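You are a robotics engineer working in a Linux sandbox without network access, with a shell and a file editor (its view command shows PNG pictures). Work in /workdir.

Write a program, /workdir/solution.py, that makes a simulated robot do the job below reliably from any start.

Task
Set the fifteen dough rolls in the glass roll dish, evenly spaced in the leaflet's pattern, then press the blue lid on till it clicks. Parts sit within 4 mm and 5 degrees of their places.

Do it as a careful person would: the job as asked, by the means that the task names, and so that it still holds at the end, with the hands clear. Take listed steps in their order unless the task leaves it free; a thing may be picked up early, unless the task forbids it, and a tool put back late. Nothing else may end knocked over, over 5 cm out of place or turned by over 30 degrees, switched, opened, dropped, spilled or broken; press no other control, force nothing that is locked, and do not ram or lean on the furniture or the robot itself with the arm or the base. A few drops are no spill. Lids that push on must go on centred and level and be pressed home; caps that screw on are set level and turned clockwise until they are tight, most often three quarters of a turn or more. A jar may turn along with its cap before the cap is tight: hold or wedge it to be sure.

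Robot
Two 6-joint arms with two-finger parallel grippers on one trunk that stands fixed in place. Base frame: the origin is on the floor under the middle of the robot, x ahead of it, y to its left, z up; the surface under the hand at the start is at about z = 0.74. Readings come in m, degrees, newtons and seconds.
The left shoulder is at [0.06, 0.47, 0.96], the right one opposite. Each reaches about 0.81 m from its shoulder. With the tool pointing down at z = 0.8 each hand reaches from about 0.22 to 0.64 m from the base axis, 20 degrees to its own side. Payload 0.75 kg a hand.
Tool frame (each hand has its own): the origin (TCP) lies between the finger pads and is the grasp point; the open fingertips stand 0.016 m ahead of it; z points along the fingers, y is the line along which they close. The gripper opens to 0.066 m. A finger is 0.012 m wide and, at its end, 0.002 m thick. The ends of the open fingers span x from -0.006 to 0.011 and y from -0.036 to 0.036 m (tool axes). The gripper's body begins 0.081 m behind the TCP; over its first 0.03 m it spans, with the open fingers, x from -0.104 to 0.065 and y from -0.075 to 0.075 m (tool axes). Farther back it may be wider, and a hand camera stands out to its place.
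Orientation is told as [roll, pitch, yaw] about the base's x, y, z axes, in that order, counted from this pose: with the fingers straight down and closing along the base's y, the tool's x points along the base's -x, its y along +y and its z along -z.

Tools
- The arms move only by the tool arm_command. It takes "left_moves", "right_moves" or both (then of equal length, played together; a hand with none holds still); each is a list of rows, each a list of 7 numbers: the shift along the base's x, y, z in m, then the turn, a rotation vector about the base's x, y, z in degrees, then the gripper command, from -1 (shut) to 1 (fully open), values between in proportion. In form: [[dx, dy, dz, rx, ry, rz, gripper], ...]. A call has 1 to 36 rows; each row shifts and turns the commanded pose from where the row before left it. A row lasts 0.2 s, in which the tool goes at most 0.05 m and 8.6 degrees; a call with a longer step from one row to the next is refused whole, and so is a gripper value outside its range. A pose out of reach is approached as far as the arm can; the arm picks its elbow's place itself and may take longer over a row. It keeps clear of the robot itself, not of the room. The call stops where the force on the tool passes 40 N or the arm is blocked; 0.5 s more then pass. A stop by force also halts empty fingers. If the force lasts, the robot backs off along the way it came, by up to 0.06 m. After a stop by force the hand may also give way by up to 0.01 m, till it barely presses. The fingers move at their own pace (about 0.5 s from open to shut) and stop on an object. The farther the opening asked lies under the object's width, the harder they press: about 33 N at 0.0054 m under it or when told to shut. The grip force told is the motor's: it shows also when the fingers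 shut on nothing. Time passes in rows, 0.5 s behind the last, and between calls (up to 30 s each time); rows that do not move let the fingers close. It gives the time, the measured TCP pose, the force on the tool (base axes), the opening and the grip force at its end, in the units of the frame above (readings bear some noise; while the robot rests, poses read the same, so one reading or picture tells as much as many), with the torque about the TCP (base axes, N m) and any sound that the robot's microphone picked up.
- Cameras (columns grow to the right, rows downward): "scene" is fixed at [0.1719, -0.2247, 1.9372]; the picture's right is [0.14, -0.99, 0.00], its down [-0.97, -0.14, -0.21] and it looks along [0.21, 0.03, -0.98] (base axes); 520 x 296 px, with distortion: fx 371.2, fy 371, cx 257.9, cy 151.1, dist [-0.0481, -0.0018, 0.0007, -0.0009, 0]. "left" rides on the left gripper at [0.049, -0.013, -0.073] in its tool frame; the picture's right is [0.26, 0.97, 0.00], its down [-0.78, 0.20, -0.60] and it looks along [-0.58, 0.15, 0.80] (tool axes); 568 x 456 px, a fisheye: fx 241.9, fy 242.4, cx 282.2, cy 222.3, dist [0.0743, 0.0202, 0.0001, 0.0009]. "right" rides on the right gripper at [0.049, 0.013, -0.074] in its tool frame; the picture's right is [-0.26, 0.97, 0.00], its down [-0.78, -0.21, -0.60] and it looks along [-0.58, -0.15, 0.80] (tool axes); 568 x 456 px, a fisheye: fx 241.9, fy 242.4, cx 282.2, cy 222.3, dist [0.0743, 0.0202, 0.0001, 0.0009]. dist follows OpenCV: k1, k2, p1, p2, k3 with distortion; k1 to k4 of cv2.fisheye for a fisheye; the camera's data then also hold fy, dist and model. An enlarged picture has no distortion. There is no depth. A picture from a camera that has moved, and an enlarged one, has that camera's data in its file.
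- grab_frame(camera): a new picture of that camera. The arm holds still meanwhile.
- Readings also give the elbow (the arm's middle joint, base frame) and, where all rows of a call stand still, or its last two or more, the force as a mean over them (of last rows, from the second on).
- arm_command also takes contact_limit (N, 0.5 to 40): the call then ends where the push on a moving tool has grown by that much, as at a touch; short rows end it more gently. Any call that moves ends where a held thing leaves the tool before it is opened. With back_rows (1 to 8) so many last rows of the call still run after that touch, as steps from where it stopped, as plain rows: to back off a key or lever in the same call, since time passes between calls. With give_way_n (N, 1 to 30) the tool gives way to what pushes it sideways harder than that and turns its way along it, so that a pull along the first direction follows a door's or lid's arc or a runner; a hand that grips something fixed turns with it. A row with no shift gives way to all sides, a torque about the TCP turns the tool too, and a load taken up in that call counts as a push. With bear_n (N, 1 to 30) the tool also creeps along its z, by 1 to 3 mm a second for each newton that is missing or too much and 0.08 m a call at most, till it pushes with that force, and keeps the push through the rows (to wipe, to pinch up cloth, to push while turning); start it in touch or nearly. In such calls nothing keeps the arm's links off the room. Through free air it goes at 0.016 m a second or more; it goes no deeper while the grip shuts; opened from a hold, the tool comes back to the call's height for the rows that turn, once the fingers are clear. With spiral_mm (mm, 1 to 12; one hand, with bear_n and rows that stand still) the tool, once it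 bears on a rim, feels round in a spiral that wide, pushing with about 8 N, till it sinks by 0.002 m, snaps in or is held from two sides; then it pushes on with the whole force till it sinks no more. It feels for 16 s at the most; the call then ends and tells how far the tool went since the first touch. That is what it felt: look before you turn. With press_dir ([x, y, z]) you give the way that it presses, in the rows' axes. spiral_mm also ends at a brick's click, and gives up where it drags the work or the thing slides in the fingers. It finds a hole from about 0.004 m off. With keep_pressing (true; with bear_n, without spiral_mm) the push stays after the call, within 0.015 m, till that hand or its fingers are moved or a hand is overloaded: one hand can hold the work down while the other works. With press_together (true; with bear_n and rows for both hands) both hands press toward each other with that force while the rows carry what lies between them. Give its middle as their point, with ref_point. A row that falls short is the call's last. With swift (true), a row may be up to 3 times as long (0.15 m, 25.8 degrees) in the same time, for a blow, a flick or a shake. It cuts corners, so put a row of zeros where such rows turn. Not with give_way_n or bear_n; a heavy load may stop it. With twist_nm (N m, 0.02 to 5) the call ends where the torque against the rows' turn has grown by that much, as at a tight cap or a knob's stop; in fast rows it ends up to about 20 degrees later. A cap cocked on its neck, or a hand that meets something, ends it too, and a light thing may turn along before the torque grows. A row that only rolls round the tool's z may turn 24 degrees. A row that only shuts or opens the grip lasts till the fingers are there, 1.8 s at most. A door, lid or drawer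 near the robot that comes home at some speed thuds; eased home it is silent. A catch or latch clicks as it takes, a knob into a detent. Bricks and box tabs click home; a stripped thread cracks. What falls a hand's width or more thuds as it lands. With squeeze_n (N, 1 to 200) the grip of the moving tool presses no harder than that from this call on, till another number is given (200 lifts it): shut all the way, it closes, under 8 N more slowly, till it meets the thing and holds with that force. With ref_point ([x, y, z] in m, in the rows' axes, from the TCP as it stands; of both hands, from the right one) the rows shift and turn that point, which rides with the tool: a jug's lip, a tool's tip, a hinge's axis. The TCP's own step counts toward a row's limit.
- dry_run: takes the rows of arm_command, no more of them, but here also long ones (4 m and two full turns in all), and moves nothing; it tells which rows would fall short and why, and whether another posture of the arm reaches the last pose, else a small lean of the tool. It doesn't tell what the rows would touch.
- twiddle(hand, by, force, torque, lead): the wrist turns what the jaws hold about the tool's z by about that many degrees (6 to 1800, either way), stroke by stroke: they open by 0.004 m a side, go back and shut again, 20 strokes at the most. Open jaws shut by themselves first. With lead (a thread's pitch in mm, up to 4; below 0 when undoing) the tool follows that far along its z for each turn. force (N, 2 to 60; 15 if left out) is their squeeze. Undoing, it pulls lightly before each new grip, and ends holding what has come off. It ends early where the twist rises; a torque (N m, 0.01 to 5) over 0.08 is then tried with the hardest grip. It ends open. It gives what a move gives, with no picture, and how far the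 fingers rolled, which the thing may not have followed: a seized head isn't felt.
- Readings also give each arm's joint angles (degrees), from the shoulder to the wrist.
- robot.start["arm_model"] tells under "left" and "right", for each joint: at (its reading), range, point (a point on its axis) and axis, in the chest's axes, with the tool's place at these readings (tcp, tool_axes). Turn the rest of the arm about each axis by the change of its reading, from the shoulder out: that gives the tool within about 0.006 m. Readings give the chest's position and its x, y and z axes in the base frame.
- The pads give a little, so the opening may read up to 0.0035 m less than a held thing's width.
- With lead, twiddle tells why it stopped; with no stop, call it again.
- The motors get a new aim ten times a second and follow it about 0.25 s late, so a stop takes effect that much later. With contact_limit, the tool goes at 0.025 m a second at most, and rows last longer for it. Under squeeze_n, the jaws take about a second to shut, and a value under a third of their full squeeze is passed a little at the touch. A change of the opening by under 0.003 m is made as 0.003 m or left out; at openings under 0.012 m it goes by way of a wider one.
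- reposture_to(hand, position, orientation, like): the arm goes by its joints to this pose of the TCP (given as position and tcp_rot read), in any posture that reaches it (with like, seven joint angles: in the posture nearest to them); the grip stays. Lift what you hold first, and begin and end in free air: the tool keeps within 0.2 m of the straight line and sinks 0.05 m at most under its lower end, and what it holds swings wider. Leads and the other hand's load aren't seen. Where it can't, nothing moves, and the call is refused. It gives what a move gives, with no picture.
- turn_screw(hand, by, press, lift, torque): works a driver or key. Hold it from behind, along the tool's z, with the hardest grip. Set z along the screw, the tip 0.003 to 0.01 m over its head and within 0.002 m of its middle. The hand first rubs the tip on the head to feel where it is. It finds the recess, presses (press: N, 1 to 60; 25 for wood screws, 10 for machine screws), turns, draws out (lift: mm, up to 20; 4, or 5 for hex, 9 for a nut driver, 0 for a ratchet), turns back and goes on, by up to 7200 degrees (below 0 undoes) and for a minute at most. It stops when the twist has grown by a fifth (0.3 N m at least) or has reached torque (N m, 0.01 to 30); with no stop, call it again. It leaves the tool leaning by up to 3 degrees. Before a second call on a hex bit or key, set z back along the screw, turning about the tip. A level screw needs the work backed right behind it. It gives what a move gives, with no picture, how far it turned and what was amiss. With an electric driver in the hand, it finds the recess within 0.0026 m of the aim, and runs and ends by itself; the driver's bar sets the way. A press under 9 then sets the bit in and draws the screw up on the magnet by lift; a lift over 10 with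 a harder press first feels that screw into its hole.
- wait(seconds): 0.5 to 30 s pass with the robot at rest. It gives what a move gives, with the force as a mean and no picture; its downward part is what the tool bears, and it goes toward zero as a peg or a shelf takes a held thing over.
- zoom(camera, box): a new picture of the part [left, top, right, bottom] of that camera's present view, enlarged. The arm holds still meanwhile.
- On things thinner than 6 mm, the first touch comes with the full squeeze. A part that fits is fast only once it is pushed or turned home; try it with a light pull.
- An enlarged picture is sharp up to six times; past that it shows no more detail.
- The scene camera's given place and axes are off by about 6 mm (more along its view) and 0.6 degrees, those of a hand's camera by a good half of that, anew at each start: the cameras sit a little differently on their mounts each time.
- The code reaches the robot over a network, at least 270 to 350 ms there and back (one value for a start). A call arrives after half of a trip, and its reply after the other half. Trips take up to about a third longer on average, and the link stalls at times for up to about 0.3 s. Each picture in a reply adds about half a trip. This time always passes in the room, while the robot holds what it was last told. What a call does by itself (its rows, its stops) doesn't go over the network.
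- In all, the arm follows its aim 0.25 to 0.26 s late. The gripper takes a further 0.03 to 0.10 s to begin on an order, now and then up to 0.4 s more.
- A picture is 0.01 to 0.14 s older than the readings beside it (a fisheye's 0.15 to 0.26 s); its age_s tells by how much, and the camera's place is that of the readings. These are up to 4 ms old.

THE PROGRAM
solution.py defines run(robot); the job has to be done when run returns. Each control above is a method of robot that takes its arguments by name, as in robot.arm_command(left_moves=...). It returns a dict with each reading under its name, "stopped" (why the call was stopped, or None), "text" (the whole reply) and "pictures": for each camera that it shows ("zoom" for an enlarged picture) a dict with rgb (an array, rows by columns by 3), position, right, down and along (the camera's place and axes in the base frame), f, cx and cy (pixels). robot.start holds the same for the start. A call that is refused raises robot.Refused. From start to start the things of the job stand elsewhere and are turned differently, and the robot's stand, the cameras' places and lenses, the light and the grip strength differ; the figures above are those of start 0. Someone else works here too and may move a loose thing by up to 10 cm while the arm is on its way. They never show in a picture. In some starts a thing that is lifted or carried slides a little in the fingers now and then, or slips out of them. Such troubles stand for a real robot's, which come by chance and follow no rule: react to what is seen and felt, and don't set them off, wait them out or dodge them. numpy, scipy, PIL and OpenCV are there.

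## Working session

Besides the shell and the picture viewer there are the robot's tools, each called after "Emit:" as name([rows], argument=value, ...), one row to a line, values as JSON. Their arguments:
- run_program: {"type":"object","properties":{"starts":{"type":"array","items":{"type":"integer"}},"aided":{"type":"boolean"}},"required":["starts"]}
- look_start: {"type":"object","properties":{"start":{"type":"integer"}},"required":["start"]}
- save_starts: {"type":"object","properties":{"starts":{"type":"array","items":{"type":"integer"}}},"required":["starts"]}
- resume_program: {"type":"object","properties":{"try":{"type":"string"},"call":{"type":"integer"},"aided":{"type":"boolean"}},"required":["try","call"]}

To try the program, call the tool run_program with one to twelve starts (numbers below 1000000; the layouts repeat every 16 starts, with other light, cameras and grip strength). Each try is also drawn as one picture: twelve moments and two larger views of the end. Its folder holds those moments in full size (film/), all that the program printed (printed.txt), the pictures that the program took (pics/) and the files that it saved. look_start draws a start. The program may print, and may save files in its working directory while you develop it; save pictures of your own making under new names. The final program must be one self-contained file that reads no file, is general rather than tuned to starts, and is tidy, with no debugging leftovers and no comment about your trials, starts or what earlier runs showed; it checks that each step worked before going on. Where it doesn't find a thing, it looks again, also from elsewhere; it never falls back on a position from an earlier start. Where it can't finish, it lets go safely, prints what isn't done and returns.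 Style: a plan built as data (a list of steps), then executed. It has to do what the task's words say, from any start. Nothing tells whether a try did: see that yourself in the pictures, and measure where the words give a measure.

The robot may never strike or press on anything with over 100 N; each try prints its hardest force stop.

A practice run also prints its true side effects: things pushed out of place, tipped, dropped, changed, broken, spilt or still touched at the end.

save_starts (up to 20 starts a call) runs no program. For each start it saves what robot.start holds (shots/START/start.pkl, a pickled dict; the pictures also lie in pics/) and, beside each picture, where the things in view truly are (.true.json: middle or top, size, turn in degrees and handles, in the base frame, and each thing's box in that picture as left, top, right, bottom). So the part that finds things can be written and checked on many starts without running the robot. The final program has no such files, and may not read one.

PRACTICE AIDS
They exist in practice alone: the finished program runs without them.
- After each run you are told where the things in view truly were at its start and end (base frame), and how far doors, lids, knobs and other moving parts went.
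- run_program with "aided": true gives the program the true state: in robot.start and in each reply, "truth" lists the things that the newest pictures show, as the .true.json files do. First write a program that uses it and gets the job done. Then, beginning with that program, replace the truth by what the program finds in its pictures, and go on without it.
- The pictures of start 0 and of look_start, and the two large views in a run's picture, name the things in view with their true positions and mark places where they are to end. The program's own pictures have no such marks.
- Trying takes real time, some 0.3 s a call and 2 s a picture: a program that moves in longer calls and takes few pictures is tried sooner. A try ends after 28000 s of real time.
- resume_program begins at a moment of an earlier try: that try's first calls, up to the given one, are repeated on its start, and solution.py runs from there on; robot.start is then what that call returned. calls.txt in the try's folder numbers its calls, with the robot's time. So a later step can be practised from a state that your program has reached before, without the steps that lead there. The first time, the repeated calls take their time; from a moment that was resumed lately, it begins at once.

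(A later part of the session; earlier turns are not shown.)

```bash
cd /workdir && sed -n 1,520p solution.py
```

```text
"""Set fifteen dough rolls in the glass dish in the leaflet's pattern and press the lid on.

Lengths are in metres and angles in radians. Points are in the base frame, levelled on the
table. A pose is the vector [x, y, z, lean about x, lean about y, spin].
"""
import itertools
from collections import namedtuple
from contextlib import suppress
from dataclasses import dataclass
from functools import partial

import cv2
import numpy as np
from scipy import ndimage
from scipy.optimize import linear_sum_assignment
from scipy.spatial.transform import Rotation

DOWN = np.diag([-1.0, 1.0, -1.0])
UP = np.array([0.0, 0.0, 1.0])
OPEN = 0.066
FINGERTIP = 0.016

TABLE = 0.74
BOARD_TOP = TABLE + 0.012
DISH_RIM = TABLE + 0.055
DISH_DEPTH = 0.05
RADIUS = 0.022  # a roll is a ball of this radius, cut flat at FOOT below its centre
FOOT = 0.014
SEEDS = 0.009  # a poppy roll is dark from this far above its centre


class Trouble(Exception):
    """A step could not be done."""


# ---------------------------------------------------------------- geometry

def turn(vector):
    return cv2.Rodrigues(np.asarray(vector, float))[0]


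def turn_vector(matrix):
    return Rotation.from_matrix(matrix).as_rotvec()


def unit(vectors):
    return vectors / (np.linalg.norm(vectors, axis=-1, keepdims=True) + 1e-12)


def distance(one, other):
    return np.linalg.norm(np.subtract(one, other), axis=-1)


def lattice(*spans):
    return np.stack(np.meshgrid(*spans, indexing="ij"), -1)


def attitude(pose):
    """The tool's axes, as columns, at a pose."""
    return turn([pose[3], pose[4], 0.0]) @ turn(UP * pose[5]) @ DOWN


def pose_of(axes, point, rough_spin):
    """The pose of a tool with these axes, with its spin within half a turn of the rough one."""
    lean = unit(np.cross(axes[:, 2], UP)) * np.arccos(np.clip(-axes[2, 2], -1, 1))
    spin = turn_vector(turn(-lean) @ axes @ DOWN)[2]
    return np.r_[point, lean[:2], spin + 2 * np.pi * np.round((rough_spin - spin) / (2 * np.pi))]


def in_degrees(x, y, z, lean_x=0.0, lean_y=0.0, spin=0.0):
    return np.r_[x, y, z, np.radians([lean_x, lean_y, spin])]


def shifted(pose, shift):
    return np.r_[pose[:3] + shift, pose[3:]]


# -------------------------------------------------------------------- arms

class Link:
    """The robot's controls, and the sounds that their replies have told of."""

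    def __init__(self, robot):
        self.robot, self.start, self.heard = robot, robot.start, ""

    def call(self, control, **arguments):
        try:
            reply = getattr(self.robot, control)(**arguments)
        except self.robot.Refused as refusal:
            raise Trouble(f"{control} was refused: {refusal}") from None
        self.heard += str(reply.get("heard", ""))
        return reply


class Arm:
    """One arm: its kinematics, the errors of its readings and the friction in its joints."""

    JOINTS = [0, 1, 3, 4, 5, 6]
    STICKING = np.radians([0.25, 1.35, 0.85, 0.35, 0.45, 0.35])
    SPARE = np.radians([8, 2, 18, 8, 5, 8])
    BY_WRIST, BY_ELBOW = [0, 1, 4], [0, 1, 2]  # the joints that make small corrections
    STILL = np.radians(0.02)
    SAG = 0.007

    def __init__(self, link, hand):
        self.link, self.hand = link, hand
        model = link.start["arm_model"][hand]
        chest = np.array(link.start["chest axes"]).T
        origin = np.array(link.start["chest position"])
        self.home = np.radians(model["at"])[self.JOINTS]
        self.limits = np.radians(model["range"])[self.JOINTS]
        self.origins = np.array(model["point"])[self.JOINTS] @ chest.T + origin
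        self.axes = unit(np.array(model["axis"])[self.JOINTS] @ chest.T)
        self.home_point = chest @ model["tcp"] + origin
        self.home_axes = Rotation.from_matrix(chest @ np.array(model["tool_axes"]).T).as_matrix()
        self.shoulder = self.origins[1]
        self.side = np.sign(self.shoulder[1])
        self.offsets, self.mount = np.zeros(6), np.zeros(6)
        self.stand = np.eye(3), np.zeros(3)
        self.opening = OPEN
        self.barred = []  # postures that the arm was sent to and did not get to
        self.load, self.load_axis = None, None  # what the fingers hold, and a held roll's axis in the tool frame
        self.read(link.start)
        self.order = self.solve(DOWN, self.tool()[1] + UP * self.SAG, self.joints)
        self.lag_up, self.lag_down = (self.order - self.joints + sign * self.STICKING / 2 for sign in (1, -1))

    def chain(self, joints, stand=(np.eye(3), np.zeros(3))):
        """The tool's axes and place, and each joint's place and axis."""
        (rotation, shift), origins, axes = stand, [], []
        for origin, axis, angle in zip(self.origins, self.axes, joints - self.home):
            origins.append(rotation @ origin + shift)
            axes.append(rotation @ axis)
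            step = turn(axes[-1] * angle)
            rotation, shift = step @ rotation, step @ (shift - origins[-1]) + origins[-1]
        return rotation @ self.home_axes, rotation @ self.home_point + shift, np.array(origins), np.array(axes)

    def solve(self, axes, point, joints):
        """The joint angles near `joints` at which the readings would show the tool so, or None."""
        for _ in range(25):
            now_axes, now_point, origins, joint_axes = self.chain(joints)
            error = np.r_[point - now_point, turn_vector(axes @ now_axes.T)]
            if np.abs(error).max() < 1e-5:
                return joints
            jacobian = np.r_[np.cross(joint_axes, now_point - origins).T, joint_axes.T]
            step = np.linalg.lstsq(jacobian, error, rcond=None)[0]
            joints = joints + step / max(1.0, np.abs(step).max() / 0.4)
        return None

    def joints_at(self, pose, near=None):
        """The joint readings at which the tool truly has this pose, or None."""
        if near is None:
            way = pose[:2] - self.shoulder[:2]
            heading = -self.side * np.arctan2(way[1], way[0])
            near = np.array([heading, 0.3, 1.5, 0.0, 1.3, heading + self.side * pose[5]])
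        rotation, shift = self.stand
        joints = self.solve(rotation.T @ attitude(pose), (pose[:3] - shift) @ rotation, near + self.offsets)
        return None if joints is None else joints - self.offsets

    def reaches(self, pose):
        joints = self.joints_at(pose)
        if joints is None or any(np.abs(joints - barred).max() < np.radians(15) for barred in self.barred):
            return False
        within = (joints > self.limits[:, 0] + self.SPARE) & (joints < self.limits[:, 1] - self.SPARE)
        return within.all() and joints[4] > 0.45 and abs(joints[3]) < 0.9

    def read(self, reply):
        rough = np.radians(reply[self.hand + "_joint angles"])[self.JOINTS]
        axes = Rotation.from_euler("xyz", reply[self.hand + "_tcp_rot"], degrees=True).as_matrix() @ DOWN
        fine = self.solve(axes, np.array(reply[self.hand + "_position"]), rough)
        self.joints = rough if fine is None else fine
        self.width = reply[self.hand + "_width"]

    def tool(self):
        """Where the tool truly is: its axes and its place."""
        return self.chain(self.joints + self.offsets, self.stand)[:2]

    def pose(self):
        return pose_of(*self.tool(), self.side * (self.joints[5] - self.joints[0]))

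    def send(self, orders, way=0.0, **options):
        """Play commanded joint angles as rows, and learn how the joints trail them; `way` is how they go last."""
        before = self.joints
        for first in range(0, len(orders), 36):
            path = [self.chain(order)[:2] for order in [self.order] + orders[first:first + 36]]
            rows = [np.r_[end - start, np.degrees(turn_vector(after @ axes.T)), 2 * self.opening / OPEN - 1]
                    for (axes, start), (after, end) in zip(path, path[1:])]
            reply = self.link.call("arm_command", **{self.hand + "_moves": np.round(rows, 6).tolist()}, **options)
            self.read(reply)
            self.order = orders[first + len(rows) - 1]
            if reply["stopped"] or "out of reach" in reply["text"]:
                self.order = self.joints + (self.lag_up + self.lag_down) / 2
                if not reply["stopped"]:
                    self.barred.append(orders[-1])
                raise Trouble(f"a move of the {self.hand} arm ended early: {reply['stopped'] or 'out of reach'}")
        lag, moved = self.order - self.joints, np.degrees(self.joints - before)
        slid = np.abs(moved) > np.where(moved * way > 0, 0.12, 0.6)
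        rose, fell = slid & (way > self.STILL), slid & (way < -self.STILL)
        self.lag_up = np.where(rose, lag, np.where(fell, lag + self.STICKING, np.maximum(self.lag_up, lag)))
        self.lag_down = np.where(fell, lag, np.where(rose, lag - self.STICKING, np.minimum(self.lag_down, lag)))

    def lag_toward(self, way, lag):
        """How far each command must lead its joint for the joint to go this way; still joints keep `lag`."""
        return np.where(np.abs(way) < self.STILL, lag, np.where(way > 0, self.lag_up, self.lag_down))

    def move(self, *poses, pace=0.03, rest=1):
        """Go through the poses on straight lines; `pace` is the mean length of a row."""
        start, joints, lag, way, orders = self.pose(), self.joints, self.order - self.joints, np.zeros(6), []
        for pose in poses:
            change = pose - start
            count = int(max(np.linalg.norm(change[:3]) / pace, np.linalg.norm(change[3:]) / np.radians(5.5))) + 2
            for part in np.arange(1, count + 1) / count:
                ahead = self.joints_at(start + change * (part - 0.05 * np.sin(2 * np.pi * part)), joints)
                if ahead is None:
                    raise Trouble(f"the {self.hand} hand cannot reach {np.round(pose[:3], 3)}")
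                way = np.where(np.abs(ahead - joints) < self.STILL, way, ahead - joints)
                lag = lag + np.clip(self.lag_toward(way, lag) - lag, -0.012, 0.012)
                joints, orders = ahead, orders + [ahead + lag]
            start = pose
        self.send(orders + orders[-1:] * rest, way)

    def trim(self, point, across=0.0009, upright=0.001, tries=9):
        """Nudge the tool against its friction till it is at the point; only three nudges may go down."""
        downward = 0
        for _ in range(tries):
            _, now, origins, axes = self.chain(self.joints + self.offsets, self.stand)
            error = point - now
            error[2] *= abs(error[2]) > upright and (error[2] > 0 or downward < 3)
            downward += error[2] < 0
            if np.linalg.norm(error[:2]) < across and not error[2]:
                break
            way, levers = np.zeros(6), np.cross(axes, now - origins)
            by_wrist = 2.5 * abs(np.linalg.det(levers[self.BY_WRIST])) > abs(np.linalg.det(levers[self.BY_ELBOW]))
            joints = self.BY_WRIST if by_wrist else self.BY_ELBOW
            way[joints] = np.linalg.solve(levers[joints].T, error)
            way /= max(1.0, np.abs(way).max() / np.radians(2))
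            self.send([self.joints + way + self.lag_toward(way, self.order - self.joints)] * 3, way)
        if distance(point, self.tool()[1]) > 0.003 + max(across, upright):
            raise Trouble(f"the {self.hand} hand does not get to {np.round(point, 3)}")

    def set_fingers(self, opening, **options):
        self.opening = opening
        self.send([self.order] * 2, **options)

    def look(self):
        return View(self.link.call("grab_frame", camera=self.hand)["pictures"][self.hand], self)


# ---------------------------------------------------------------- pictures

def finger_slices(width, margin=0.0):
    """Outlines across both fingers, from tip to root, in the tool frame: [finger, slice, point, xyz]."""
    back = np.r_[np.linspace(0.0, 0.066, 12), 0.08, 0.097][:, None]
    half = np.minimum(0.0065 + 0.33 * back, 0.029) + margin
    inner, outer = 0.07 * back - margin, np.minimum(0.0025 + 0.37 * back, 0.022) + margin
    across = np.tile(np.linspace(-1, 1, 5), 2)
    outside = np.repeat([False, True], 5)
    depth = FINGERTIP - back + margin * (back == 0) + 0 * across
    finger = np.stack([0.001 + half * across, width / 2 + np.where(outside, outer, inner), depth], -1)
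    return np.array([finger, finger * [1, -1, 1]])


class View:
    """A picture from a hand's fisheye camera, with the camera's true place."""

    def __init__(self, picture, arm):
        self.rgb, self.arm, self.joints, self.width = picture["rgb"], arm, arm.joints, arm.width
        self.tone = cv2.GaussianBlur(np.log(self.rgb.astype(np.float32) + 20), (0, 0), 0.8)
        self.focal = np.array([picture["f"], picture.get("fy", picture["f"])])
        self.middle = np.array([picture["cx"], picture["cy"]])
        self.bend = np.r_[picture["dist"][3::-1], 1.0]
        axes, point = arm.chain(arm.joints)[:2]
        told = Rotation.from_matrix(np.array([picture[name] for name in ("right", "down", "along")]).T)
        self.on_tool = axes.T @ told.as_matrix(), axes.T @ (picture["position"] - point)
        self.settle()

    def placed(self, offsets, mount):
        axes, point = self.arm.chain(self.joints + offsets, self.arm.stand)[:2]
        return axes @ turn(mount[:3]) @ self.on_tool[0], point + axes @ (self.on_tool[1] + mount[3:])

    def settle(self, margin=0.002):
        """Take over the arm's calibration, and mark the pixels that show neither gripper nor lens rim."""
        self.axes, self.position = self.placed(self.arm.offsets, self.arm.mount)
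        self.tool_axes, self.tool_point = self.arm.chain(self.joints + self.arm.offsets, self.arm.stand)[:2]
        height, width = self.rgb.shape[:2]
        rays = self.rays(np.stack(np.meshgrid(np.arange(0, width, 4) + 1.5, np.arange(0, height, 4) + 1.5), -1))
        clear = (rays @ self.axes[:, 2] > 0.47) & (rays @ self.tool_axes[:, 2] > 0.2)
        self.clear = cv2.resize(clear.astype(np.uint8), (width, height), interpolation=cv2.INTER_NEAREST)
        self.clear[[0, 1, -2, -1]] = self.clear[:, [0, 1, -2, -1]] = 0
        for finger in self.project(finger_slices(self.width, margin) @ self.tool_axes.T + self.tool_point):
            for pair in zip(finger, finger[1:]):
                cv2.fillConvexPoly(self.clear, cv2.convexHull(np.vstack(pair).round().astype(np.int32)), 0)

    def project(self, points):
        local = (points - self.position) @ self.axes
        off_axis = np.hypot(local[..., 0], local[..., 1]) + 1e-12
        angle = np.arctan2(off_axis, local[..., 2])
        scale = angle * np.polyval(self.bend, angle ** 2) / off_axis
        return local[..., :2] * scale[..., None] * self.focal + self.middle

    def rays(self, pixels):
        flat = (pixels - self.middle) / self.focal
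        angles = np.linspace(0.0, 1.6, 400)
        angle = np.interp(np.linalg.norm(flat, axis=-1), angles * np.polyval(self.bend, angles ** 2), angles)
        return np.concatenate([unit(flat) * np.sin(angle)[..., None], np.cos(angle)[..., None]], -1) @ self.axes.T

    def sample(self, image, points):
        """The image's values where the points show, and whether they do show."""
        pixels = self.project(points).astype(np.float32).reshape(-1, points.shape[-2], 2)
        values = cv2.remap(image, pixels, None, cv2.INTER_LINEAR)
        seen = cv2.remap(self.clear, pixels, None, cv2.INTER_NEAREST) > 0
        return values.reshape(points.shape[:-1] + image.shape[2:]), seen.reshape(points.shape[:-1])

    def slopes(self, image, points, normals, steps):
        """How the image changes per pixel along each normal, and where that can be seen."""
        values, seen = self.sample(image, points[:, None] + normals[:, None] * steps[:, None])
        pixels_per_step = (steps[1] - steps[0]) * self.focal[0] / distance(points, self.position)
        slopes = np.gradient(values, axis=1).T / pixels_per_step
        return (slopes * seen.T).T, seen


# ------------------------------------------------------------- calibration

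def match_features(views):
    """Features that two views share: the views' numbers, and the rays in each camera's own axes."""
    sift, features, matches = cv2.SIFT_create(nfeatures=800, contrastThreshold=0.012), {}, []
    for number, view in enumerate(views):
        view.settle(margin=0.006)
        spots, looks = sift.detectAndCompute(cv2.cvtColor(view.rgb, cv2.COLOR_RGB2GRAY), view.clear)
        if len(spots) >= 10:
            pixels = np.array([spot.pt for spot in spots]) - 0.25
            features[number] = view.rays(pixels) @ view.axes, unit(np.sqrt(looks)).astype(np.float32)
    for (first, one), (second, other) in itertools.combinations(features.items(), 2):
        gaps = 1 - one[1] @ other[1].T
        best, (nearest, runner_up) = gaps.argmin(1), np.partition(gaps, 1, axis=1)[:, :2].T
        good = (nearest < 0.55 * runner_up) & (gaps.argmin(0)[best] == np.arange(len(best)))
        matches.append(np.c_[np.tile([first, second], (good.sum(), 1)), one[0][good], other[0][best[good]]])
    matches = np.vstack(matches)
    return matches[:, :2].astype(int), matches[:, 2:].reshape(-1, 2, 3)


def levelling(points):
    """The turn and shift that lay the plane of most points, the floury board's top, level at its height."""
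    points = points[np.abs(points[:, 2] - BOARD_TOP) < 0.02]
    if len(points) < 100:
        raise Trouble("too little of the board was seen to level the arms on it")
    middle = np.median(points, axis=0)
    points = points[distance(points, middle) < 0.22]
    terms, heights = np.c_[points[:, :2] - middle[:2], np.ones(len(points))], points[:, 2] - middle[2]
    plane = np.zeros(3)
    for scale in np.geomspace(0.005, 0.0015, 15):
        weights = np.exp(-((heights - terms @ plane) / scale) ** 2 / 2)
        plane = np.linalg.solve(terms.T * weights @ terms, terms.T @ (weights * heights))
    rotation = turn([-plane[1], plane[0], 0.0])
    return rotation, np.r_[middle[:2], BOARD_TOP] - rotation @ (middle + UP * plane[2])


def calibrate(arms, views):
    """Find the joints' zero errors and the cameras' mounts that make matched rays meet.

    Returns the points in which the rays meet.
    """
    for arm in arms:
        arm.stand = np.eye(3), np.zeros(3)
    pairs, rays = match_features(views)
    spread = np.tile(np.r_[np.radians([2, 1, 1, 4, 3, 0.7]), [0.008] * 3, [0.004] * 3], len(arms))

    def lines(values):
        errors = dict(zip(arms, (values * spread).reshape(-1, 2, 6)))
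        axes, places = map(np.array, zip(*(view.placed(*errors[view.arm]) for view in views)))
        return np.einsum("mkij,mkj->mki", axes[pairs], rays), places[pairs]

    def misses(values):
        ways, places = lines(values)
        normals = np.cross(ways, unit(places[:, 1] - places[:, 0])[:, None])
        miss = (normals[:, 0] * ways[:, 1]).sum(1) / np.sqrt((normals ** 2).sum((1, 2)) + 1e-4)
        return miss * views[0].focal[0]

    values, prior = np.zeros(len(spread)), np.eye(len(spread))
    for scale in (12, 8, 5, 3, 2, 1.2, 0.8, 0.5, 0.4, 0.4, 0.4, 0.4):
        miss = misses(values)
        slopes = np.array([misses(values + 1e-3 * step) - miss for step in prior]).T / 1e-3
        weights = 1 / (1 + (miss / (2 * scale)) ** 2) ** 2 / scale ** 2 / 20
        values -= np.linalg.solve(slopes.T * weights @ slopes + prior, slopes.T @ (weights * miss) + values)
    good = np.abs(misses(values)) < 0.6
    if good.mean() < 0.4:
        raise Trouble("the hands' pictures do not agree with each other")
    ways, places = lines(values)
    normal = np.cross(ways[:, 0], ways[:, 1])
    size = np.linalg.norm(normal, axis=1) + 1e-9
    reach = (np.cross(places[:, 1] - places[:, 0], ways[:, 1]) * normal).sum(1) / size ** 2
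    points = (places[:, 0] + ways[:, 0] * reach[:, None])[good & (reach > 0.1) & (size > 0.15)]
    stand = levelling(points)
    for arm, (offsets, mount) in zip(arms, (values * spread).reshape(-1, 2, 6)):
        arm.offsets, arm.mount, arm.stand = offsets, mount, stand
    for view in views:
        view.settle()
    return points @ stand[0].T + stand[1]


# ---------------------------------------------------------- outline fitting

class Edges:
    """Edge strengths at even steps across an outline, one row for each of its points."""

    def __init__(self, strengths, steps):
        self.strengths, self.steps = strengths, steps

    def under(self, offsets):
        """The strength at each point when the points lie at these offsets."""
        where = np.clip((offsets - self.steps[0]) / (self.steps[1] - self.steps[0]), 0, len(self.steps) - 1.001)
        rows, index = np.arange(len(self.strengths)), where.astype(int)
        low, high = self.strengths[rows, index], self.strengths[rows, index + 1]
        return low + (high - low) * (where - index)

    def settle(self, slopes, spread, change, base=0.0, pull_from=0.002):
        """The change near `change` that draws the outline onto its edges; `spread` bounds it softly."""
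        for scale in pull_from * np.array([1.0, 0.75, 0.5, 0.5, 0.35, 0.35, 0.35]):
            gaps = (self.steps - (base + slopes @ change)[:, None]) / scale
            pull = np.maximum(self.strengths, 0) ** 3 * np.exp(-gaps ** 2 / 2)
            targets = pull @ self.steps / (pull.sum(1) + 1e-9) - base
            weights = pull.max(1) / 0.002 ** 2
            scaled = slopes * spread
            change = spread * np.linalg.solve(scaled.T * weights @ scaled + np.eye(len(spread)),
                                              scaled.T @ (weights * targets))
        return change


# ------------------------------------------------------------------- rolls

def roll_outline(normals, sights, axes, level=-FOOT):
    """How far from the centre, along each normal, lies the silhouette of a roll's part above this level."""
    upward, tipped = axes @ normals.T, np.abs(axes @ sights.T)
    cut = np.arctan2(tipped, upward) - np.arccos(level / np.maximum(RADIUS * np.hypot(upward, tipped), abs(level)))
    return RADIUS * np.cos(np.where(upward < level / RADIUS, cut, 0.0))


def facing(view, centre, count):
    """Directions all round the line of sight to a point, and that line's own direction."""
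    sight = unit(centre - view.position)
    side = unit(np.cross(sight, view.axes[:, 1]))
    angles = np.linspace(0, 2 * np.pi, count, endpoint=False)[:, None]
    return np.cos(angles) * side + np.sin(angles) * np.cross(sight, side), sight


def roll_edges(views, centre, span=0.012):
    """The edges round a roll's silhouettes, with the outward normal and the line of sight of each."""
    steps = RADIUS + np.arange(-span, span + 1e-6, 0.0005)
    strengths, normals, sights = [np.zeros((0, len(steps)))], [np.zeros((0, 3))], [np.zeros((0, 3))]
    for view in views:
        tip = RADIUS / distance(centre, view.position)
        if not 0.04 < tip < 0.5:
            continue
        round_it, sight = facing(view, centre, 36)
        outward = round_it * np.sqrt(1 - tip ** 2) - tip * sight
        slopes, seen = view.slopes(view.tone, np.tile(centre, (36, 1)), outward, steps)
        shown = seen[:, np.abs(steps - RADIUS) < 0.003].all(1)
        if shown.sum() >= 10:
            size = np.linalg.norm(2.5 * slopes - 1.5 * slopes.mean(-1, keepdims=True), axis=-1)
            size = ndimage.gaussian_filter1d(size[shown], 1.0, axis=1)
            strengths.append(size / (size.max(1, keepdims=True) + 0.03))
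            normals.append(outward[shown])
            sights.append(unit(centre + RADIUS * outward[shown] - view.position))
    return Edges(np.vstack(strengths), steps), np.vstack(normals), np.vstack(sights)


def fit_roll(views, centre, search=0.006, rise=0.006, axis=UP, kind=None):
    """Lay a roll on its silhouettes: its centre, how well they match, and how many full rings were seen."""
    spread, seeded = np.array([search, search, rise]), kind == "poppy"
    grid = lattice(*(np.linspace(-size, size, 9) if size > 0.0015 else [0.0] for size in spread)).reshape(-1, 3)
    for span, changes in ((0.007 + 1.5 * search, grid), (0.008, np.zeros((1, 3)))):
        edges, normals, sights = roll_edges(views, centre, span + 0.004 * seeded)
        if not len(normals):
            return centre, 0.0, 0.0
        base, crown = roll_outline(normals, sights, axis), seeded & (sights @ axis < -0.3)
        base = np.r_[base, roll_outline(normals[crown], sights[crown], axis, SEEDS)]
        edges.strengths, normals = (np.r_[rows, rows[crown]] for rows in (edges.strengths, normals))
        scores = edges.under(base + changes @ normals.T).mean(1) - 0.08 * distance(changes / spread, 0)
        change = edges.settle(normals, spread, changes[scores.argmax()], base)
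        centre = centre + change
    offsets = base + normals @ change
    contrast = edges.under(offsets) - (edges.under(offsets - 0.004) + edges.under(offsets + 0.004)) / 2
    return centre, contrast.mean(), len(sights) / 36


def fit_axis(views, centre, least_tilt):
    """The direction from a roll's flat foot to its crown, by where the silhouettes fall short of a ball's."""
    axes = unit(lattice(*[np.linspace(-1, 1, 7) + 0.01] * 3).reshape(-1, 3))
    axes = axes[axes[:, 2] < np.cos(least_tilt)]
    changes = lattice(*[np.linspace(-0.004, 0.004, 5)] * 2, [-0.002, 0.0, 0.002]).reshape(-1, 3)
    edges, normals, sights = roll_edges(views, centre, 0.014)
    outlines = roll_outline(normals, sights, axes)
    scores = np.max([edges.under(outlines + normals @ change).mean(1) for change in changes], axis=0)
    return unit(np.exp((scores - scores.max()) / 0.004) * (axes @ axes[scores.argmax()] > 0.7) @ axes)


def roll_candidates(views, count=70):
    """Places where many edges of the pictures could belong to one roll's silhouette, likeliest first."""
    corner, cell, shape = np.array([0.16, -0.9]), 0.003, (200, 490)
    levels = TABLE + FOOT + np.array([0.0, 0.006, 0.012, 0.019, 0.026, 0.035, 0.045, 0.055])
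    votes = np.zeros((len(levels),) + shape)
    for view in views:
        tone = 2.5 * view.tone - 1.5 * view.tone.mean(-1, keepdims=True)
        slopes = [cv2.Sobel(tone, cv2.CV_32F, *way, scale=1 / 8) for way in ((1, 0), (0, 1))]
        strongest = np.hypot(*slopes).argmax(-1)[..., None]
        slopes = [np.take_along_axis(slope, strongest, -1)[..., 0] for slope in slopes]
        edges = cv2.Canny(*((1000 * slope).astype(np.int16) for slope in slopes), 15, 30, L2gradient=True)
        rows, columns = np.nonzero(edges * view.clear)
        pixels, along = np.c_[columns, rows], np.c_[-slopes[1][rows, columns], slopes[0][rows, columns]]
        rays = view.rays(pixels)
        normals = unit(np.cross(rays, view.rays(pixels + unit(along))))
        for (number, level), sign in itertools.product(enumerate(levels), (1, -1)):
            starts = view.position + sign * RADIUS * normals
            reach = (level - starts[:, 2]) / np.minimum(rays[:, 2], -1e-3)
            cells = np.round((starts[:, :2] + reach[:, None] * rays[:, :2] - corner) / cell).astype(int)
            good = (reach < 0.45) & (cells >= 0).all(1) & (cells < shape).all(1)
            np.add.at(votes[number], tuple(cells[good].T), reach[good])
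    votes = ndimage.gaussian_filter(votes, (0, 1, 1)) - ndimage.gaussian_filter(votes, (0, 4, 4))
    peaks = np.argwhere(votes == ndimage.maximum_filter(votes, (7, 9, 9)))
    peaks = peaks[np.argsort(-votes[tuple(peaks.T)])[:count]]
    return np.c_[corner + cell * peaks[:, 1:], levels[peaks[:, 0]]]
```

```bash
cd /workdir && sed -n 520,990p solution.py
```

```text
    return np.c_[corner + cell * peaks[:, 1:], levels[peaks[:, 0]]]


# ----------------------------------------------------- board, dish and lid

CELL = 0.003


@dataclass
class Placement:
    """Where a flat thing is: its axes, with x along its length, and its middle."""

    axes: np.ndarray
    middle: np.ndarray

    @property
    def yaw(self):
        return np.arctan2(self.axes[1, 0], self.axes[0, 0])

    def changed(self, change):
        return Placement(turn(change[3:]) @ self.axes, self.middle + change[:3])

    def local(self, points):
        return (points - self.middle) @ self.axes

    def world(self, points):
        return points @ self.axes.T + self.middle


def from_above(views, height, measure):
    """Points all over the table at this height, and the mean there of what `measure` makes of the pictures."""
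    ground = lattice(np.arange(0.05, 0.85, CELL), np.arange(-1.1, 0.6, CELL), [height])[:, :, 0]
    total, count = 0.0, 0.0
    for view in views:
        values, seen = view.sample(np.float32(measure(view.tone)), ground)
        seen &= distance(ground, view.position) < 0.45
        total, count = total + values * seen, count + seen
    return ground, np.float32(total / (count + 1))


class Rim:
    """The outer edge of the board, the dish or the lid, which is brighter inside than outside in `shade`.

    A camera outside of it sees the edge's underside at `low`; any other sees its top at `high`,
    or higher by `arch` at the two ends.
    """

    def __init__(self, quarter, wider, low, high, shade, faint, arch=0.0):
        half = np.r_[quarter, quarter[::-1] * [-1, 1]]
        corners = np.r_[half, half[-2::-1] * [1, -1]]
        lengths = np.r_[0, np.cumsum(distance(corners[1:], corners[:-1]))]
        spots = np.linspace(0, lengths[-1], 160, endpoint=False)
        points = np.c_[np.interp(spots, lengths, corners[:, 0]), np.interp(spots, lengths, corners[:, 1]), 0 * spots]
        self.tangents = unit(np.roll(points, -1, 0) - np.roll(points, 1, 0))
        self.normals = np.cross(self.tangents, UP)
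        self.points = points + wider * self.normals
        self.half = self.points.max(0)[:2]
        self.low, self.high = low, high + arch * np.abs(self.normals[:, 0])
        self.shade, self.faint = np.float32(shade), faint

    def edges(self, views, placement, span):
        """The edges across the outline, and how each point moves across it as the thing shifts and turns."""
        steps = np.arange(-span, span + 1e-6, 0.0005)
        strengths, slopes = [np.zeros((0, len(steps)))], [np.zeros((0, 6))]
        for view in views:
            outside = ((placement.local(view.position) - self.points) * self.normals).sum(1) > 0
            points = placement.world(self.points + np.where(outside, self.low, self.high)[:, None] * UP)
            sight = points - view.position
            outward = unit(np.cross(sight, self.tangents @ placement.axes.T))
            rise, seen = view.slopes(view.tone @ self.shade, points, outward, steps)
            shown = seen[:, np.abs(steps) < 0.003].all(1) & (distance(sight, 0) < 0.45) & (unit(sight)[:, 2] < -0.3)
            drop = -ndimage.gaussian_filter1d(rise, 1.0, axis=1)
            strengths.append((drop / (np.abs(drop).max(1, keepdims=True) + self.faint))[shown])
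            slopes.append(np.c_[outward, np.cross(points - placement.middle, outward)][shown])
        return Edges(np.vstack(strengths), steps), np.vstack(slopes)

    def fit(self, views, placement, search=0.006, rise=0.0005, tilt=0.0005):
        """Lay the outline on its edges: the placement, how well they match, and how many full outlines were seen."""
        spread = np.array([search, search, rise, tilt, tilt, search / 0.2])
        for span, grid in ((0.006 + 2 * search, np.linspace(-1, 1, 9)), (0.006, [0.0])):
            edges, slopes = self.edges(views, placement, span)
            if not len(slopes):
                return placement, 0.0, 0.0
            changes = lattice(grid, grid, [0], [0], [0], grid).reshape(-1, 6) * spread
            change = changes[edges.under(changes @ slopes.T).mean(1).argmax()]
            change = edges.settle(slopes, spread, change, pull_from=max(span / 9, 0.002))
            placement = placement.changed(change)
        return placement, edges.under(slopes @ change).mean(), len(slopes) / len(self.points)

    def find(self, views, height):
        """Search the whole table for the thing standing level at this height."""
        def sharpened(tone):
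            shade = tone @ self.shade
            return np.tanh((shade - cv2.GaussianBlur(shade, (0, 0), 4)) / self.faint / 3)

        (ground, detail), finds = from_above(views, height, sharpened), []
        for yaw in np.radians(np.arange(0, 180, 2)):
            axes, stencil = turn(UP * yaw), np.zeros((151, 151), np.float32)
            for sign in (1, -1):
                cells = np.round((self.points - sign * CELL * self.normals) @ axes.T / CELL).astype(int) + 75
                np.add.at(stencil, (cells[:, 0], cells[:, 1]), sign)
            match = cv2.filter2D(detail, -1, stencil, borderType=cv2.BORDER_CONSTANT)
            finds.append((match.max(), Placement(axes, ground.reshape(-1, 3)[match.argmax()])))
        return self.fit(views, max(finds, key=lambda find: find[0])[1], rise=0.002, tilt=0.003)


BOARD_QUARTER = np.array([(180.5, 0), (180.5, 112.5)]) / 1000
DISH_QUARTER = np.array([(196.7, 0), (196.2, 15), (195.2, 30), (193, 46), (189.5, 62), (185.4, 76), (179.2, 88.5),
                         (173, 96.2), (160.3, 107.2), (154.3, 112), (145.8, 116.3), (135, 118.7), (120, 119)]) / 1000
BOARD = Rim(BOARD_QUARTER, wider=0.0, low=-0.012, high=0.0, shade=[1.0, 0.0, -1.0], faint=0.03)
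DISH = Rim(DISH_QUARTER, wider=0.0, low=-0.0015, high=0.0, shade=[0.3, 0.4, 0.3], faint=0.012)
LID = Rim(DISH_QUARTER, wider=0.006, low=0.002, high=0.010, shade=[-1.0, 0.0, 1.0], faint=0.03, arch=0.0037)


def fit_lid(views, lid, search):
    """Lay the lid's outline on its edges, from a guess that may be off by `search` and tilted to match."""
    while search > 0.006:
        lid = LID.fit(views, lid, search, rise=search / 2, tilt=4 * search)[0]
        search /= 1.5
    return LID.fit(views, lid, rise=0.003, tilt=0.02)


def find_lid(views):
    """Search for the lid, wherever it lies or leans, starting from the largest blue patch."""
    ground, blue = from_above(views, TABLE + 0.03, lambda tone: tone @ LID.shade > 0.35)
    patches, count = ndimage.label(blue > 0.4)
    if not count:
        return None, 0.0, 0.0
    patch = ground[patches == np.bincount(patches.flat)[1:].argmax() + 1]
    middle, _, angle = box = cv2.minAreaRect(np.float32(patch[:, :2]))
    yaw = np.radians(angle + 90 * (box[1][1] > box[1][0]))
    return fit_lid(views, Placement(turn(UP * yaw), np.r_[middle, TABLE + 0.02]), 0.04)


def located(name, fit, least_match=0.4):
    placement, match, outlines = fit
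    if match < least_match or outlines < 0.15:
        raise Trouble(f"the {name} was not found")
    return placement


# ----------------------------------------------------------------- leaflet

GRID = lattice(np.arange(-2, 3), np.arange(-1, 2), [0]).reshape(-1, 3)
PITCH_ON_LEAFLET = np.array([0.0531, 0.0589, 0.0])
PITCH_IN_DISH = np.array([0.058, 0.064, 0.0])


def beside_box(points, half, corner=0.0):
    """How far points lie outside of a rectangle with round corners, seen from above."""
    beyond = np.abs(points[..., :2]) - half + corner
    return distance(np.maximum(beyond, 0), 0) + np.minimum(beyond.max(-1), 0) - corner


def leaflet_plane(points):
    """The plane in which most of the points above the back of the table lie."""
    points = points[np.all((points > [0.5, -0.8, 0.8]) & (points < [1.0, 0.5, 1.05]), axis=1)]
    if len(points) < 20:
        raise Trouble("the leaflet was not seen")
    triples = points[np.random.default_rng(0).integers(len(points), size=(400, 3))]
    normals = unit(np.cross(triples[:, 1] - triples[:, 0], triples[:, 2] - triples[:, 0]))
    near = np.abs(np.einsum("kij,kj->ki", points - triples[:, :1], normals)) < 0.003
    points = points[near[np.argmax(near.sum(1) * (np.abs(normals[:, 0]) > 0.5))]]
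    normal = np.linalg.svd(points - points.mean(0), full_matrices=False)[2][2]
    normal *= -np.sign(normal[0])
    right = unit(np.cross(UP, normal))
    return Placement(np.c_[right, np.cross(normal, right), normal], points.mean(0))


def read_leaflet(views, points):
    """The leaflet's placement, at the middle of its drawing, and the kind that it shows at each GRID place."""
    plane, cell = leaflet_plane(points), 0.0015
    sheet = plane.world(lattice(np.arange(-250, 251) * cell, np.arange(-200, 201) * cell, [0])[:, :, 0])
    total, weight = 0.0, 1e-6
    for view in views:
        tone, seen = view.sample(view.tone, sheet)
        sight = view.position - sheet
        worth = (seen * np.maximum(unit(sight) @ plane.axes[:, 2], 0) / distance(sight, 0))[..., None] ** 4
        total, weight = total + tone * worth, weight + worth
    picture = np.float32(total / weight)

    def from_discs(spots):
        return distance(spots[..., None, :], GRID * PITCH_ON_LEAFLET)

    spots = lattice(np.arange(-105, 106) * cell, np.arange(-75, 76) * cell, [0])[:, :, 0]
    lines = np.minimum(np.abs(beside_box(spots, [0.145, 0.099], 0.03)), np.abs(from_discs(spots).min(-1) - 0.02))
    ink = np.tanh((cv2.GaussianBlur(picture[..., 2], (0, 0), 3) - picture[..., 2]) / 0.05)
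    match = cv2.matchTemplate(ink, np.float32(np.exp(-(lines / 0.002) ** 2)), cv2.TM_CCOEFF_NORMED)
    if match.max() < 0.3:
        raise Trouble("the leaflet's drawing was not made out")
    row, column = np.unravel_index(match.argmax(), match.shape)
    drawing, kinds = picture[row:row + spots.shape[0], column:column + spots.shape[1]], []
    for gaps in np.moveaxis(from_discs(spots), -1, 0):
        red, green, _ = np.median(drawing[gaps < 0.012], 0) - np.median(drawing[np.abs(gaps - 0.028) < 0.003], 0)
        kinds.append("white" if green > -0.3 else "rye" if red - green > 0.2 else "poppy")
    return Placement(plane.axes, sheet[row + 105, column + 75]), kinds


# ------------------------------------------------------------------- scene

# Brightness, red over green, green over blue (all against the grey table) and speckle.
LOOKS = {"white": (0.69, 0.05, 0.19, 0.02), "rye": (0.06, 0.26, 0.26, 0.02), "poppy": (0.10, 0.06, 0.09, 0.10)}
LOOKS_SPREAD = np.array([0.15, 0.05, 0.05, 0.025])


def appearance(views, centre):
    """How a roll at this centre looks, in the terms of LOOKS, in the views that show it best."""
    table = lattice(np.arange(0.22, 0.66, 0.01), np.arange(-0.7, 0.4, 0.01), [TABLE])[:, :, 0]
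    looks = []
    for view in sorted(views, key=lambda view: distance(centre, view.position) - unit(view.position - centre)[2]):
        disc = centre + facing(view, centre, 24)[0] * np.linspace(0.004, 0.018, 6)[:, None, None]
        tone, seen = view.sample(view.tone, disc)
        if seen.mean() > 0.6 and len(looks) < 3:
            ground, shown = view.sample(view.tone, table)
            ground = ground[shown & (distance(table, view.position) < 0.5)]
            greyest = np.argsort(np.ptp(ground, axis=1))[:len(ground) // 2 + 1]
            red, green, blue = tone[seen].mean(0) - np.median(ground[greyest], axis=0)
            grain = 0.003 * view.focal[0] / distance(centre, view.position)
            speckle = np.abs(view.tone[..., 1] - cv2.GaussianBlur(view.tone[..., 1], (0, 0), grain))
            looks.append([green, red - green, green - blue, view.sample(speckle, disc)[0][seen].mean()])
    return np.median(looks, axis=0) if looks else np.full(4, 9.0)


def unlikeness(look, kind):
    return np.linalg.norm((look - LOOKS[kind]) / LOOKS_SPREAD)


@dataclass(eq=False)
class Roll:
    kind: str
    centre: np.ndarray
    axis: np.ndarray


class Scene:
    """All that lies on the table, as found in a set of views."""

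    DISH_OPENING = [0.159, 0.1075]
    STAND_FRONT, STAND_TOP = 0.184, 0.837
    LID_SEAT = -0.011  # the height of the closed lid's skirt over the dish's rim
    TOLERANCE = 0.0024

    def __init__(self, views, points):
        self.leaflet, self.pattern = read_leaflet(views, points)
        self.board = located("board", BOARD.find(views, BOARD_TOP))
        self.dish = located("dish", DISH.find(views, DISH_RIM))
        self.lid = located("lid", find_lid(views))
        self.rolls = []

    def find_rolls(self, views):
        """Take the best round things for the rolls, with as many of each kind as the pattern has."""
        self.rolls, found, costs = [], [], []
        fits = [fit_roll(views, fit_roll(views, centre)[0]) for centre in roll_candidates(views, 45)]
        for centre, match, rings in sorted(fits, key=lambda fit: -fit[1] * min(fit[2], 3)):
            sunk = centre[2] < self.ground(centre) + FOOT - 0.0035 or self.clearance(centre, under_flange=True) < 0.008
            if match > 0.14 and rings > 1 and not sunk and all(distance(centre, other) > 0.035 for other in found):
                look = appearance(views, centre)
                unlike = np.array([unlikeness(look, kind) for kind in self.pattern])
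                if not self.upright(centre):  # the underside of a roll does not tell its kind
                    unlike = unlike.min() + 0.05 * unlike
                found.append(centre)
                costs.append(np.minimum(unlike - 10 * match, 4))
        for row, column in zip(*linear_sum_assignment(np.reshape(costs, (-1, len(self.pattern))))):
            if costs[row][column] < 4:
                self.rolls.append(Roll(self.pattern[column], found[row], UP))
        for roll in self.rolls:
            if not self.upright(roll.centre):
                roll.axis = fit_axis(views, roll.centre, np.radians(55 if self.lies_free(roll) else 10))
            roll.centre = fit_roll(views, roll.centre, axis=roll.axis, kind=roll.kind)[0]

    def place(self, number):
        """Where the centre of the roll with this number in the pattern belongs; the leaflet's right is -y."""
        way = -np.sign(self.dish.axes[1, 0])
        return self.dish.world(way * GRID[number] * PITCH_IN_DISH + UP * (FOOT - DISH_DEPTH))

    def seat(self):
        """The placement of the lid when it is closed."""
        return Placement(self.dish.axes, self.dish.world(UP * self.LID_SEAT))

    def off_place(self, roll, number):
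        return distance(roll.centre[:2], self.place(number)[:2])

    def settled(self):
        """The rolls that sit as they should, by their numbers in the pattern."""
        return {number: roll for number, kind in enumerate(self.pattern) for roll in self.rolls
                if roll.kind == kind and self.upright(roll.centre) and self.off_place(roll, number) < self.TOLERANCE}

    def vacant(self, roll):
        """The numbers of the places for this roll's kind at which no other roll is in the way."""
        return [number for number, kind in enumerate(self.pattern) if kind == roll.kind
                and all(self.off_place(other, number) > 0.048 for other in self.rolls if other is not roll)]

    def in_dish(self, points):
        return beside_box(self.dish.local(points), self.DISH_OPENING) < 0

    def ground(self, points):
        """The height of what a roll would stand on: the table, the board or the dish's floor."""
        table = np.interp(points[..., 1], [self.dish.middle[1], self.board.middle[1]],
                          [TABLE + self.dish.middle[2] - DISH_RIM, TABLE])
        floor = points[..., 2] - self.dish.local(points)[..., 2] - DISH_DEPTH
        on_board = beside_box(self.board.local(points), BOARD.half) < 0
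        return np.select([self.in_dish(points), on_board], [floor, BOARD_TOP], table)

    def upright(self, centre):
        """Only on its flat foot does a roll have its centre so low."""
        return centre[2] < self.ground(centre) + FOOT + 0.004

    def lies_free(self, roll):
        """Whether a roll has nothing to lean on; such a roll is either upright or tipped over far."""
        by_the_board = -0.012 < beside_box(self.board.local(roll.centre), BOARD.half) < 0.026
        return not by_the_board and self.clearance(roll.centre + UP * 0.006, but=roll) > 0.027

    def clearance(self, points, but=None, under_flange=False):
        """How far points are from everything but one roll or the lid; the ground counts as 6 mm lower than it is.

        The room under the dish's flange counts as taken, unless it is asked for.
        """
        def block(beside, above):
            return np.where((beside > 0) & (above > 0), np.hypot(beside, above), np.maximum(beside, above))

        board, dish, lid, card = (thing.local(points) for thing in (self.board, self.dish, self.lid, self.leaflet))
        hollow = 0.31 * np.minimum(dish[..., 2], 0) - beside_box(dish, self.DISH_OPENING, 0.032)
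        outside = beside_box(dish, DISH.half, 0.06)
        if under_flange:
            outside = np.minimum(-hollow - 0.006, block(outside, -dish[..., 2] - 0.005))
        gaps = [points[..., 2] - self.ground(points) + 0.006,
                block(beside_box(board, BOARD.half), board[..., 2] + 0.006),
                block(np.maximum(outside, hollow), dish[..., 2]),
                block(beside_box(card - [0.055, -0.16, 0], [0.215, 0.305]), card[..., 2] - 0.002),
                block(points[..., 0] - self.STAND_FRONT, points[..., 2] - self.STAND_TOP)]
        if but is not self.lid:
            gaps += [block(beside_box(lid, LID.half, 0.06), lid[..., 2] - 0.027),
                     block(beside_box(lid, [0.048, 0.007]), lid[..., 2] - 0.052)]
        return np.min(gaps + [distance(points, roll.centre) - RADIUS for roll in self.rolls if roll is not but], axis=0)


# ------------------------------------------------------------------- grips

HELD = np.array([0.001, 0.0, 0.0095])  # a held roll's centre in the tool frame
PINCHED = lattice([-0.004, 0.001, 0.006], [0.0], [0.021]).reshape(-1, 3)  # the same at the very fingertips
TAKING, LEAVING, PINCHING = 0.056, 0.051, 0.049  # how far the fingers are open round a roll
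HOVER, NEAR = 0.085, 0.04
LEANS = np.radians(np.arange(-42, 43, 7))
SLANTS = np.radians([0, -13, 13])
WRIST_TURNS = np.radians(np.arange(-162, 163, 6))
FIN = np.array([0.0, 0.0, 0.05])  # where the lid is held, in its own frame

Grip = namedtuple("Grip", "cost pose held")


def hand_points(opening):
    """Points on the fingers, the gripper's body and the camera, in the tool frame."""
    rail = lattice([-0.036, 0.0, 0.036], np.linspace(-0.075, 0.075, 7), [-0.081])
    bracket = lattice(np.linspace(-0.104, -0.05, 4), [-0.025, 0.0, 0.025], [-0.081, -0.111])
    camera = lattice([0.04, 0.066], [-0.026, 0.0, 0.026], [-0.064])
    return np.vstack([part.reshape(-1, 3) for part in (finger_slices(opening), rail, bracket, camera)])


def holding(grip, centre, held=HELD):
    """The pose, turned as `grip` is, that puts a held roll's centre at this point."""
    return np.r_[centre - attitude(grip) @ held, grip[3:]]


def opening_for(scene, roll):
    """How far the fingers open to take a roll: between those that stand in the dish, no more than to leave one."""
    return LEAVING if scene.in_dish(roll.centre) and scene.upright(roll.centre) else TAKING


def rated_grips(scene, arm, roll, centre, opening, penalty=None, slant=0.0, held=HELD):
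    """For each of LEANS, the cost and the pose of the best grip on a roll there.

    The fingers close level, or so far off level as `slant` says.
    """
    way, points, rated = centre - arm.shoulder, hand_points(opening), []
    spins = np.arctan2(way[1], way[0]) + WRIST_TURNS
    for lean in LEANS:
        grips = (np.r_[centre, turn(UP * spin)[:2, :2] @ [slant, lean], spin] for spin in spins)
        poses = np.array([holding(grip, centre, held) for grip in grips])
        axes = np.array([attitude(pose) for pose in poses])
        stretch = distance(poses[:, :3] - 0.2 * axes[:, :, 2], arm.shoulder)
        hands = poses[:, None, :3] + points @ axes.swapaxes(1, 2)
        room = scene.clearance(hands, but=roll, under_flange=held is not HELD).min(1)
        costs = ((np.maximum(0.014 - room, 0) / 0.004) ** 2 + (np.maximum(stretch - 0.55, 0) / 0.025) ** 2
                 + (lean / 0.45) ** 2 + (WRIST_TURNS / 4) ** 2 + (penalty(axes) if penalty else 0))
        usable = (index for index in np.argsort(costs) if room[index] > -0.002 and stretch[index] < 0.6
                  and arm.reaches(poses[index]) and arm.reaches(shifted(poses[index], UP * HOVER)))
        best = next(usable, None)
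        rated.append(Grip(np.inf, None, held) if best is None else Grip(costs[best], poses[best], held))
    return rated


def cheapest(grips):
    return min(grips, key=lambda grip: grip.cost)


def upright_carry(scene, arm, roll, goal):
    """The cheapest pair of grips, both with the same lean, to take a roll and to leave it at the goal."""
    taking = rated_grips(scene, arm, roll, roll.centre, opening_for(scene, roll))
    leaving = rated_grips(scene, arm, roll, goal, LEAVING)
    return min(zip(taking, leaving), key=lambda pair: pair[0].cost + pair[1].cost)


def righting_grip(scene, arm, roll, passed):
    """The best grip from which a roll can be set on its foot; `passed` maps this hand's frame to the setting hand's."""
    def penalty(axes):
        gripped = roll.axis @ axes
        x, y, z = (gripped @ passed.T).T
        beyond_lean = np.maximum(np.abs(np.arctan2(x, -z)) - np.radians(21), 0)
        tilt = np.arccos(np.sqrt(1 - y ** 2) * np.cos(beyond_lean))
        return (tilt / 0.2) ** 2 + (gripped[:, 1] / 0.4) ** 4

    return cheapest(grip for slant in SLANTS
                    for grip in rated_grips(scene, arm, roll, roll.centre, opening_for(scene, roll), penalty, slant))


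def setting_grip(scene, arm, goal):
    """The best grip in which to leave the held roll on its foot at the goal."""
    def penalty(axes):
        return (np.arccos(np.clip(axes[:, 2] @ arm.load_axis, -1, 1)) / 0.2) ** 2

    return cheapest(rated_grips(scene, arm, arm.load, goal, LEAVING, penalty))


def pinch(scene, arm, roll):
    """The best grip on a roll with the very fingertips, which need less room."""
    return cheapest(grip for held in PINCHED for slant in SLANTS
                    for grip in rated_grips(scene, arm, roll, roll.centre, PINCHING, slant=slant, held=held))


def way_out(scene, arm, roll):
    """The level shift of the hand and its pinched roll that meets nothing and gains the roll most room for a grip."""
    shifts = lattice(*[np.linspace(-0.05, 0.05, 17)] * 2, [0.0]).reshape(-1, 3)
    ring = np.array([turn(UP * angle)[0] for angle in np.linspace(0, 2 * np.pi, 16, endpoint=False)])
    axes, point = arm.tool()
    moving = np.vstack([point + hand_points(arm.width) @ axes.T, roll.centre + RADIUS * ring - UP * 0.01])
    present = np.minimum(scene.clearance(moving, but=roll, under_flange=True), 0.002) - 0.001
    for part in 0.15, 0.3, 0.5, 0.75, 1.0:
        room = scene.clearance(moving + part * shifts[:, None], but=roll, under_flange=True)
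        shifts = shifts[(room > present).all(1)]
    fingers = np.concatenate([0.033 * ring[:, None], 0.049 * ring[:, None] + UP * 0.04], axis=1)
    room = scene.clearance(roll.centre + shifts[:, None, None] + fingers, but=roll).min(2)
    room = np.minimum(room[:, :8], room[:, 8:])
    stretch = distance((roll.centre + shifts)[:, :2], arm.shoulder[:2])
    return shifts[np.argmax(room.max(1) + room.mean(1) - 0.1 * distance(shifts, 0) - np.maximum(stretch - 0.6, 0))]


def free_spot(scene, roll, arms):
    """A roomy spot on the board for a roll's centre, as well within the reach of these arms as may be."""
    spots = scene.board.world(lattice(np.linspace(-0.15, 0.15, 31), np.linspace(-0.085, 0.085, 18), [0]).reshape(-1, 3))
    spots[:, 2] = BOARD_TOP + FOOT
    apart = np.min([distance(spots, other.centre) if other is not roll else 1 + 0 * spots[:, 0]
                    for other in scene.rolls], axis=0)
    inside = -beside_box(scene.board.local(spots), BOARD.half)
    stretch = np.max([distance(spots[:, :2], arm.shoulder[:2]) for arm in arms], axis=0)
    shortfalls = [(0.085 - apart) / 0.012, (0.06 - inside) / 0.03, (stretch - 0.53) / 0.04, (0.32 - spots[:, 0]) / 0.06]
    return spots[np.argmin((np.maximum(shortfalls, 0) ** 2).sum(0) + 1000 * (apart < 0.055))]


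def lid_grip(lid, above=0.0):
    """The pose that takes the lid by the middle of its fin, or one so far above it."""
    spin = (lid.yaw + np.radians(60)) % np.pi - np.radians(60)
    return pose_of(lid.axes @ turn(UP * (spin - lid.yaw)) @ DOWN, lid.world(FIN + UP * above), spin)


# --------------------------------------------------------------------- job

# Poses of the left hand, in metres and degrees; the right hand's are their mirror images.
PARK = (0.32, 0.5, 1.0, 0, 0, 0)
SWEEP = [(0.34, 0.20, 1.00, 0, 20, 0), (0.30, 0.30, 0.93, -20, -15, -30), (0.43, 0.28, 0.95, -15, 0, -55),
         (0.47, 0.22, 0.98, 10, -18, 10), (0.44, 0.12, 0.91, -10, -15, -20), (0.33, 0.08, 0.94, 15, 0, 35),
         (0.36, 0.12, 0.97, -15, 10, -90), (0.31, 0.15, 0.96, 0, 8, -130), (0.40, 0.34, 1.00, -5, 18, -15)]
```

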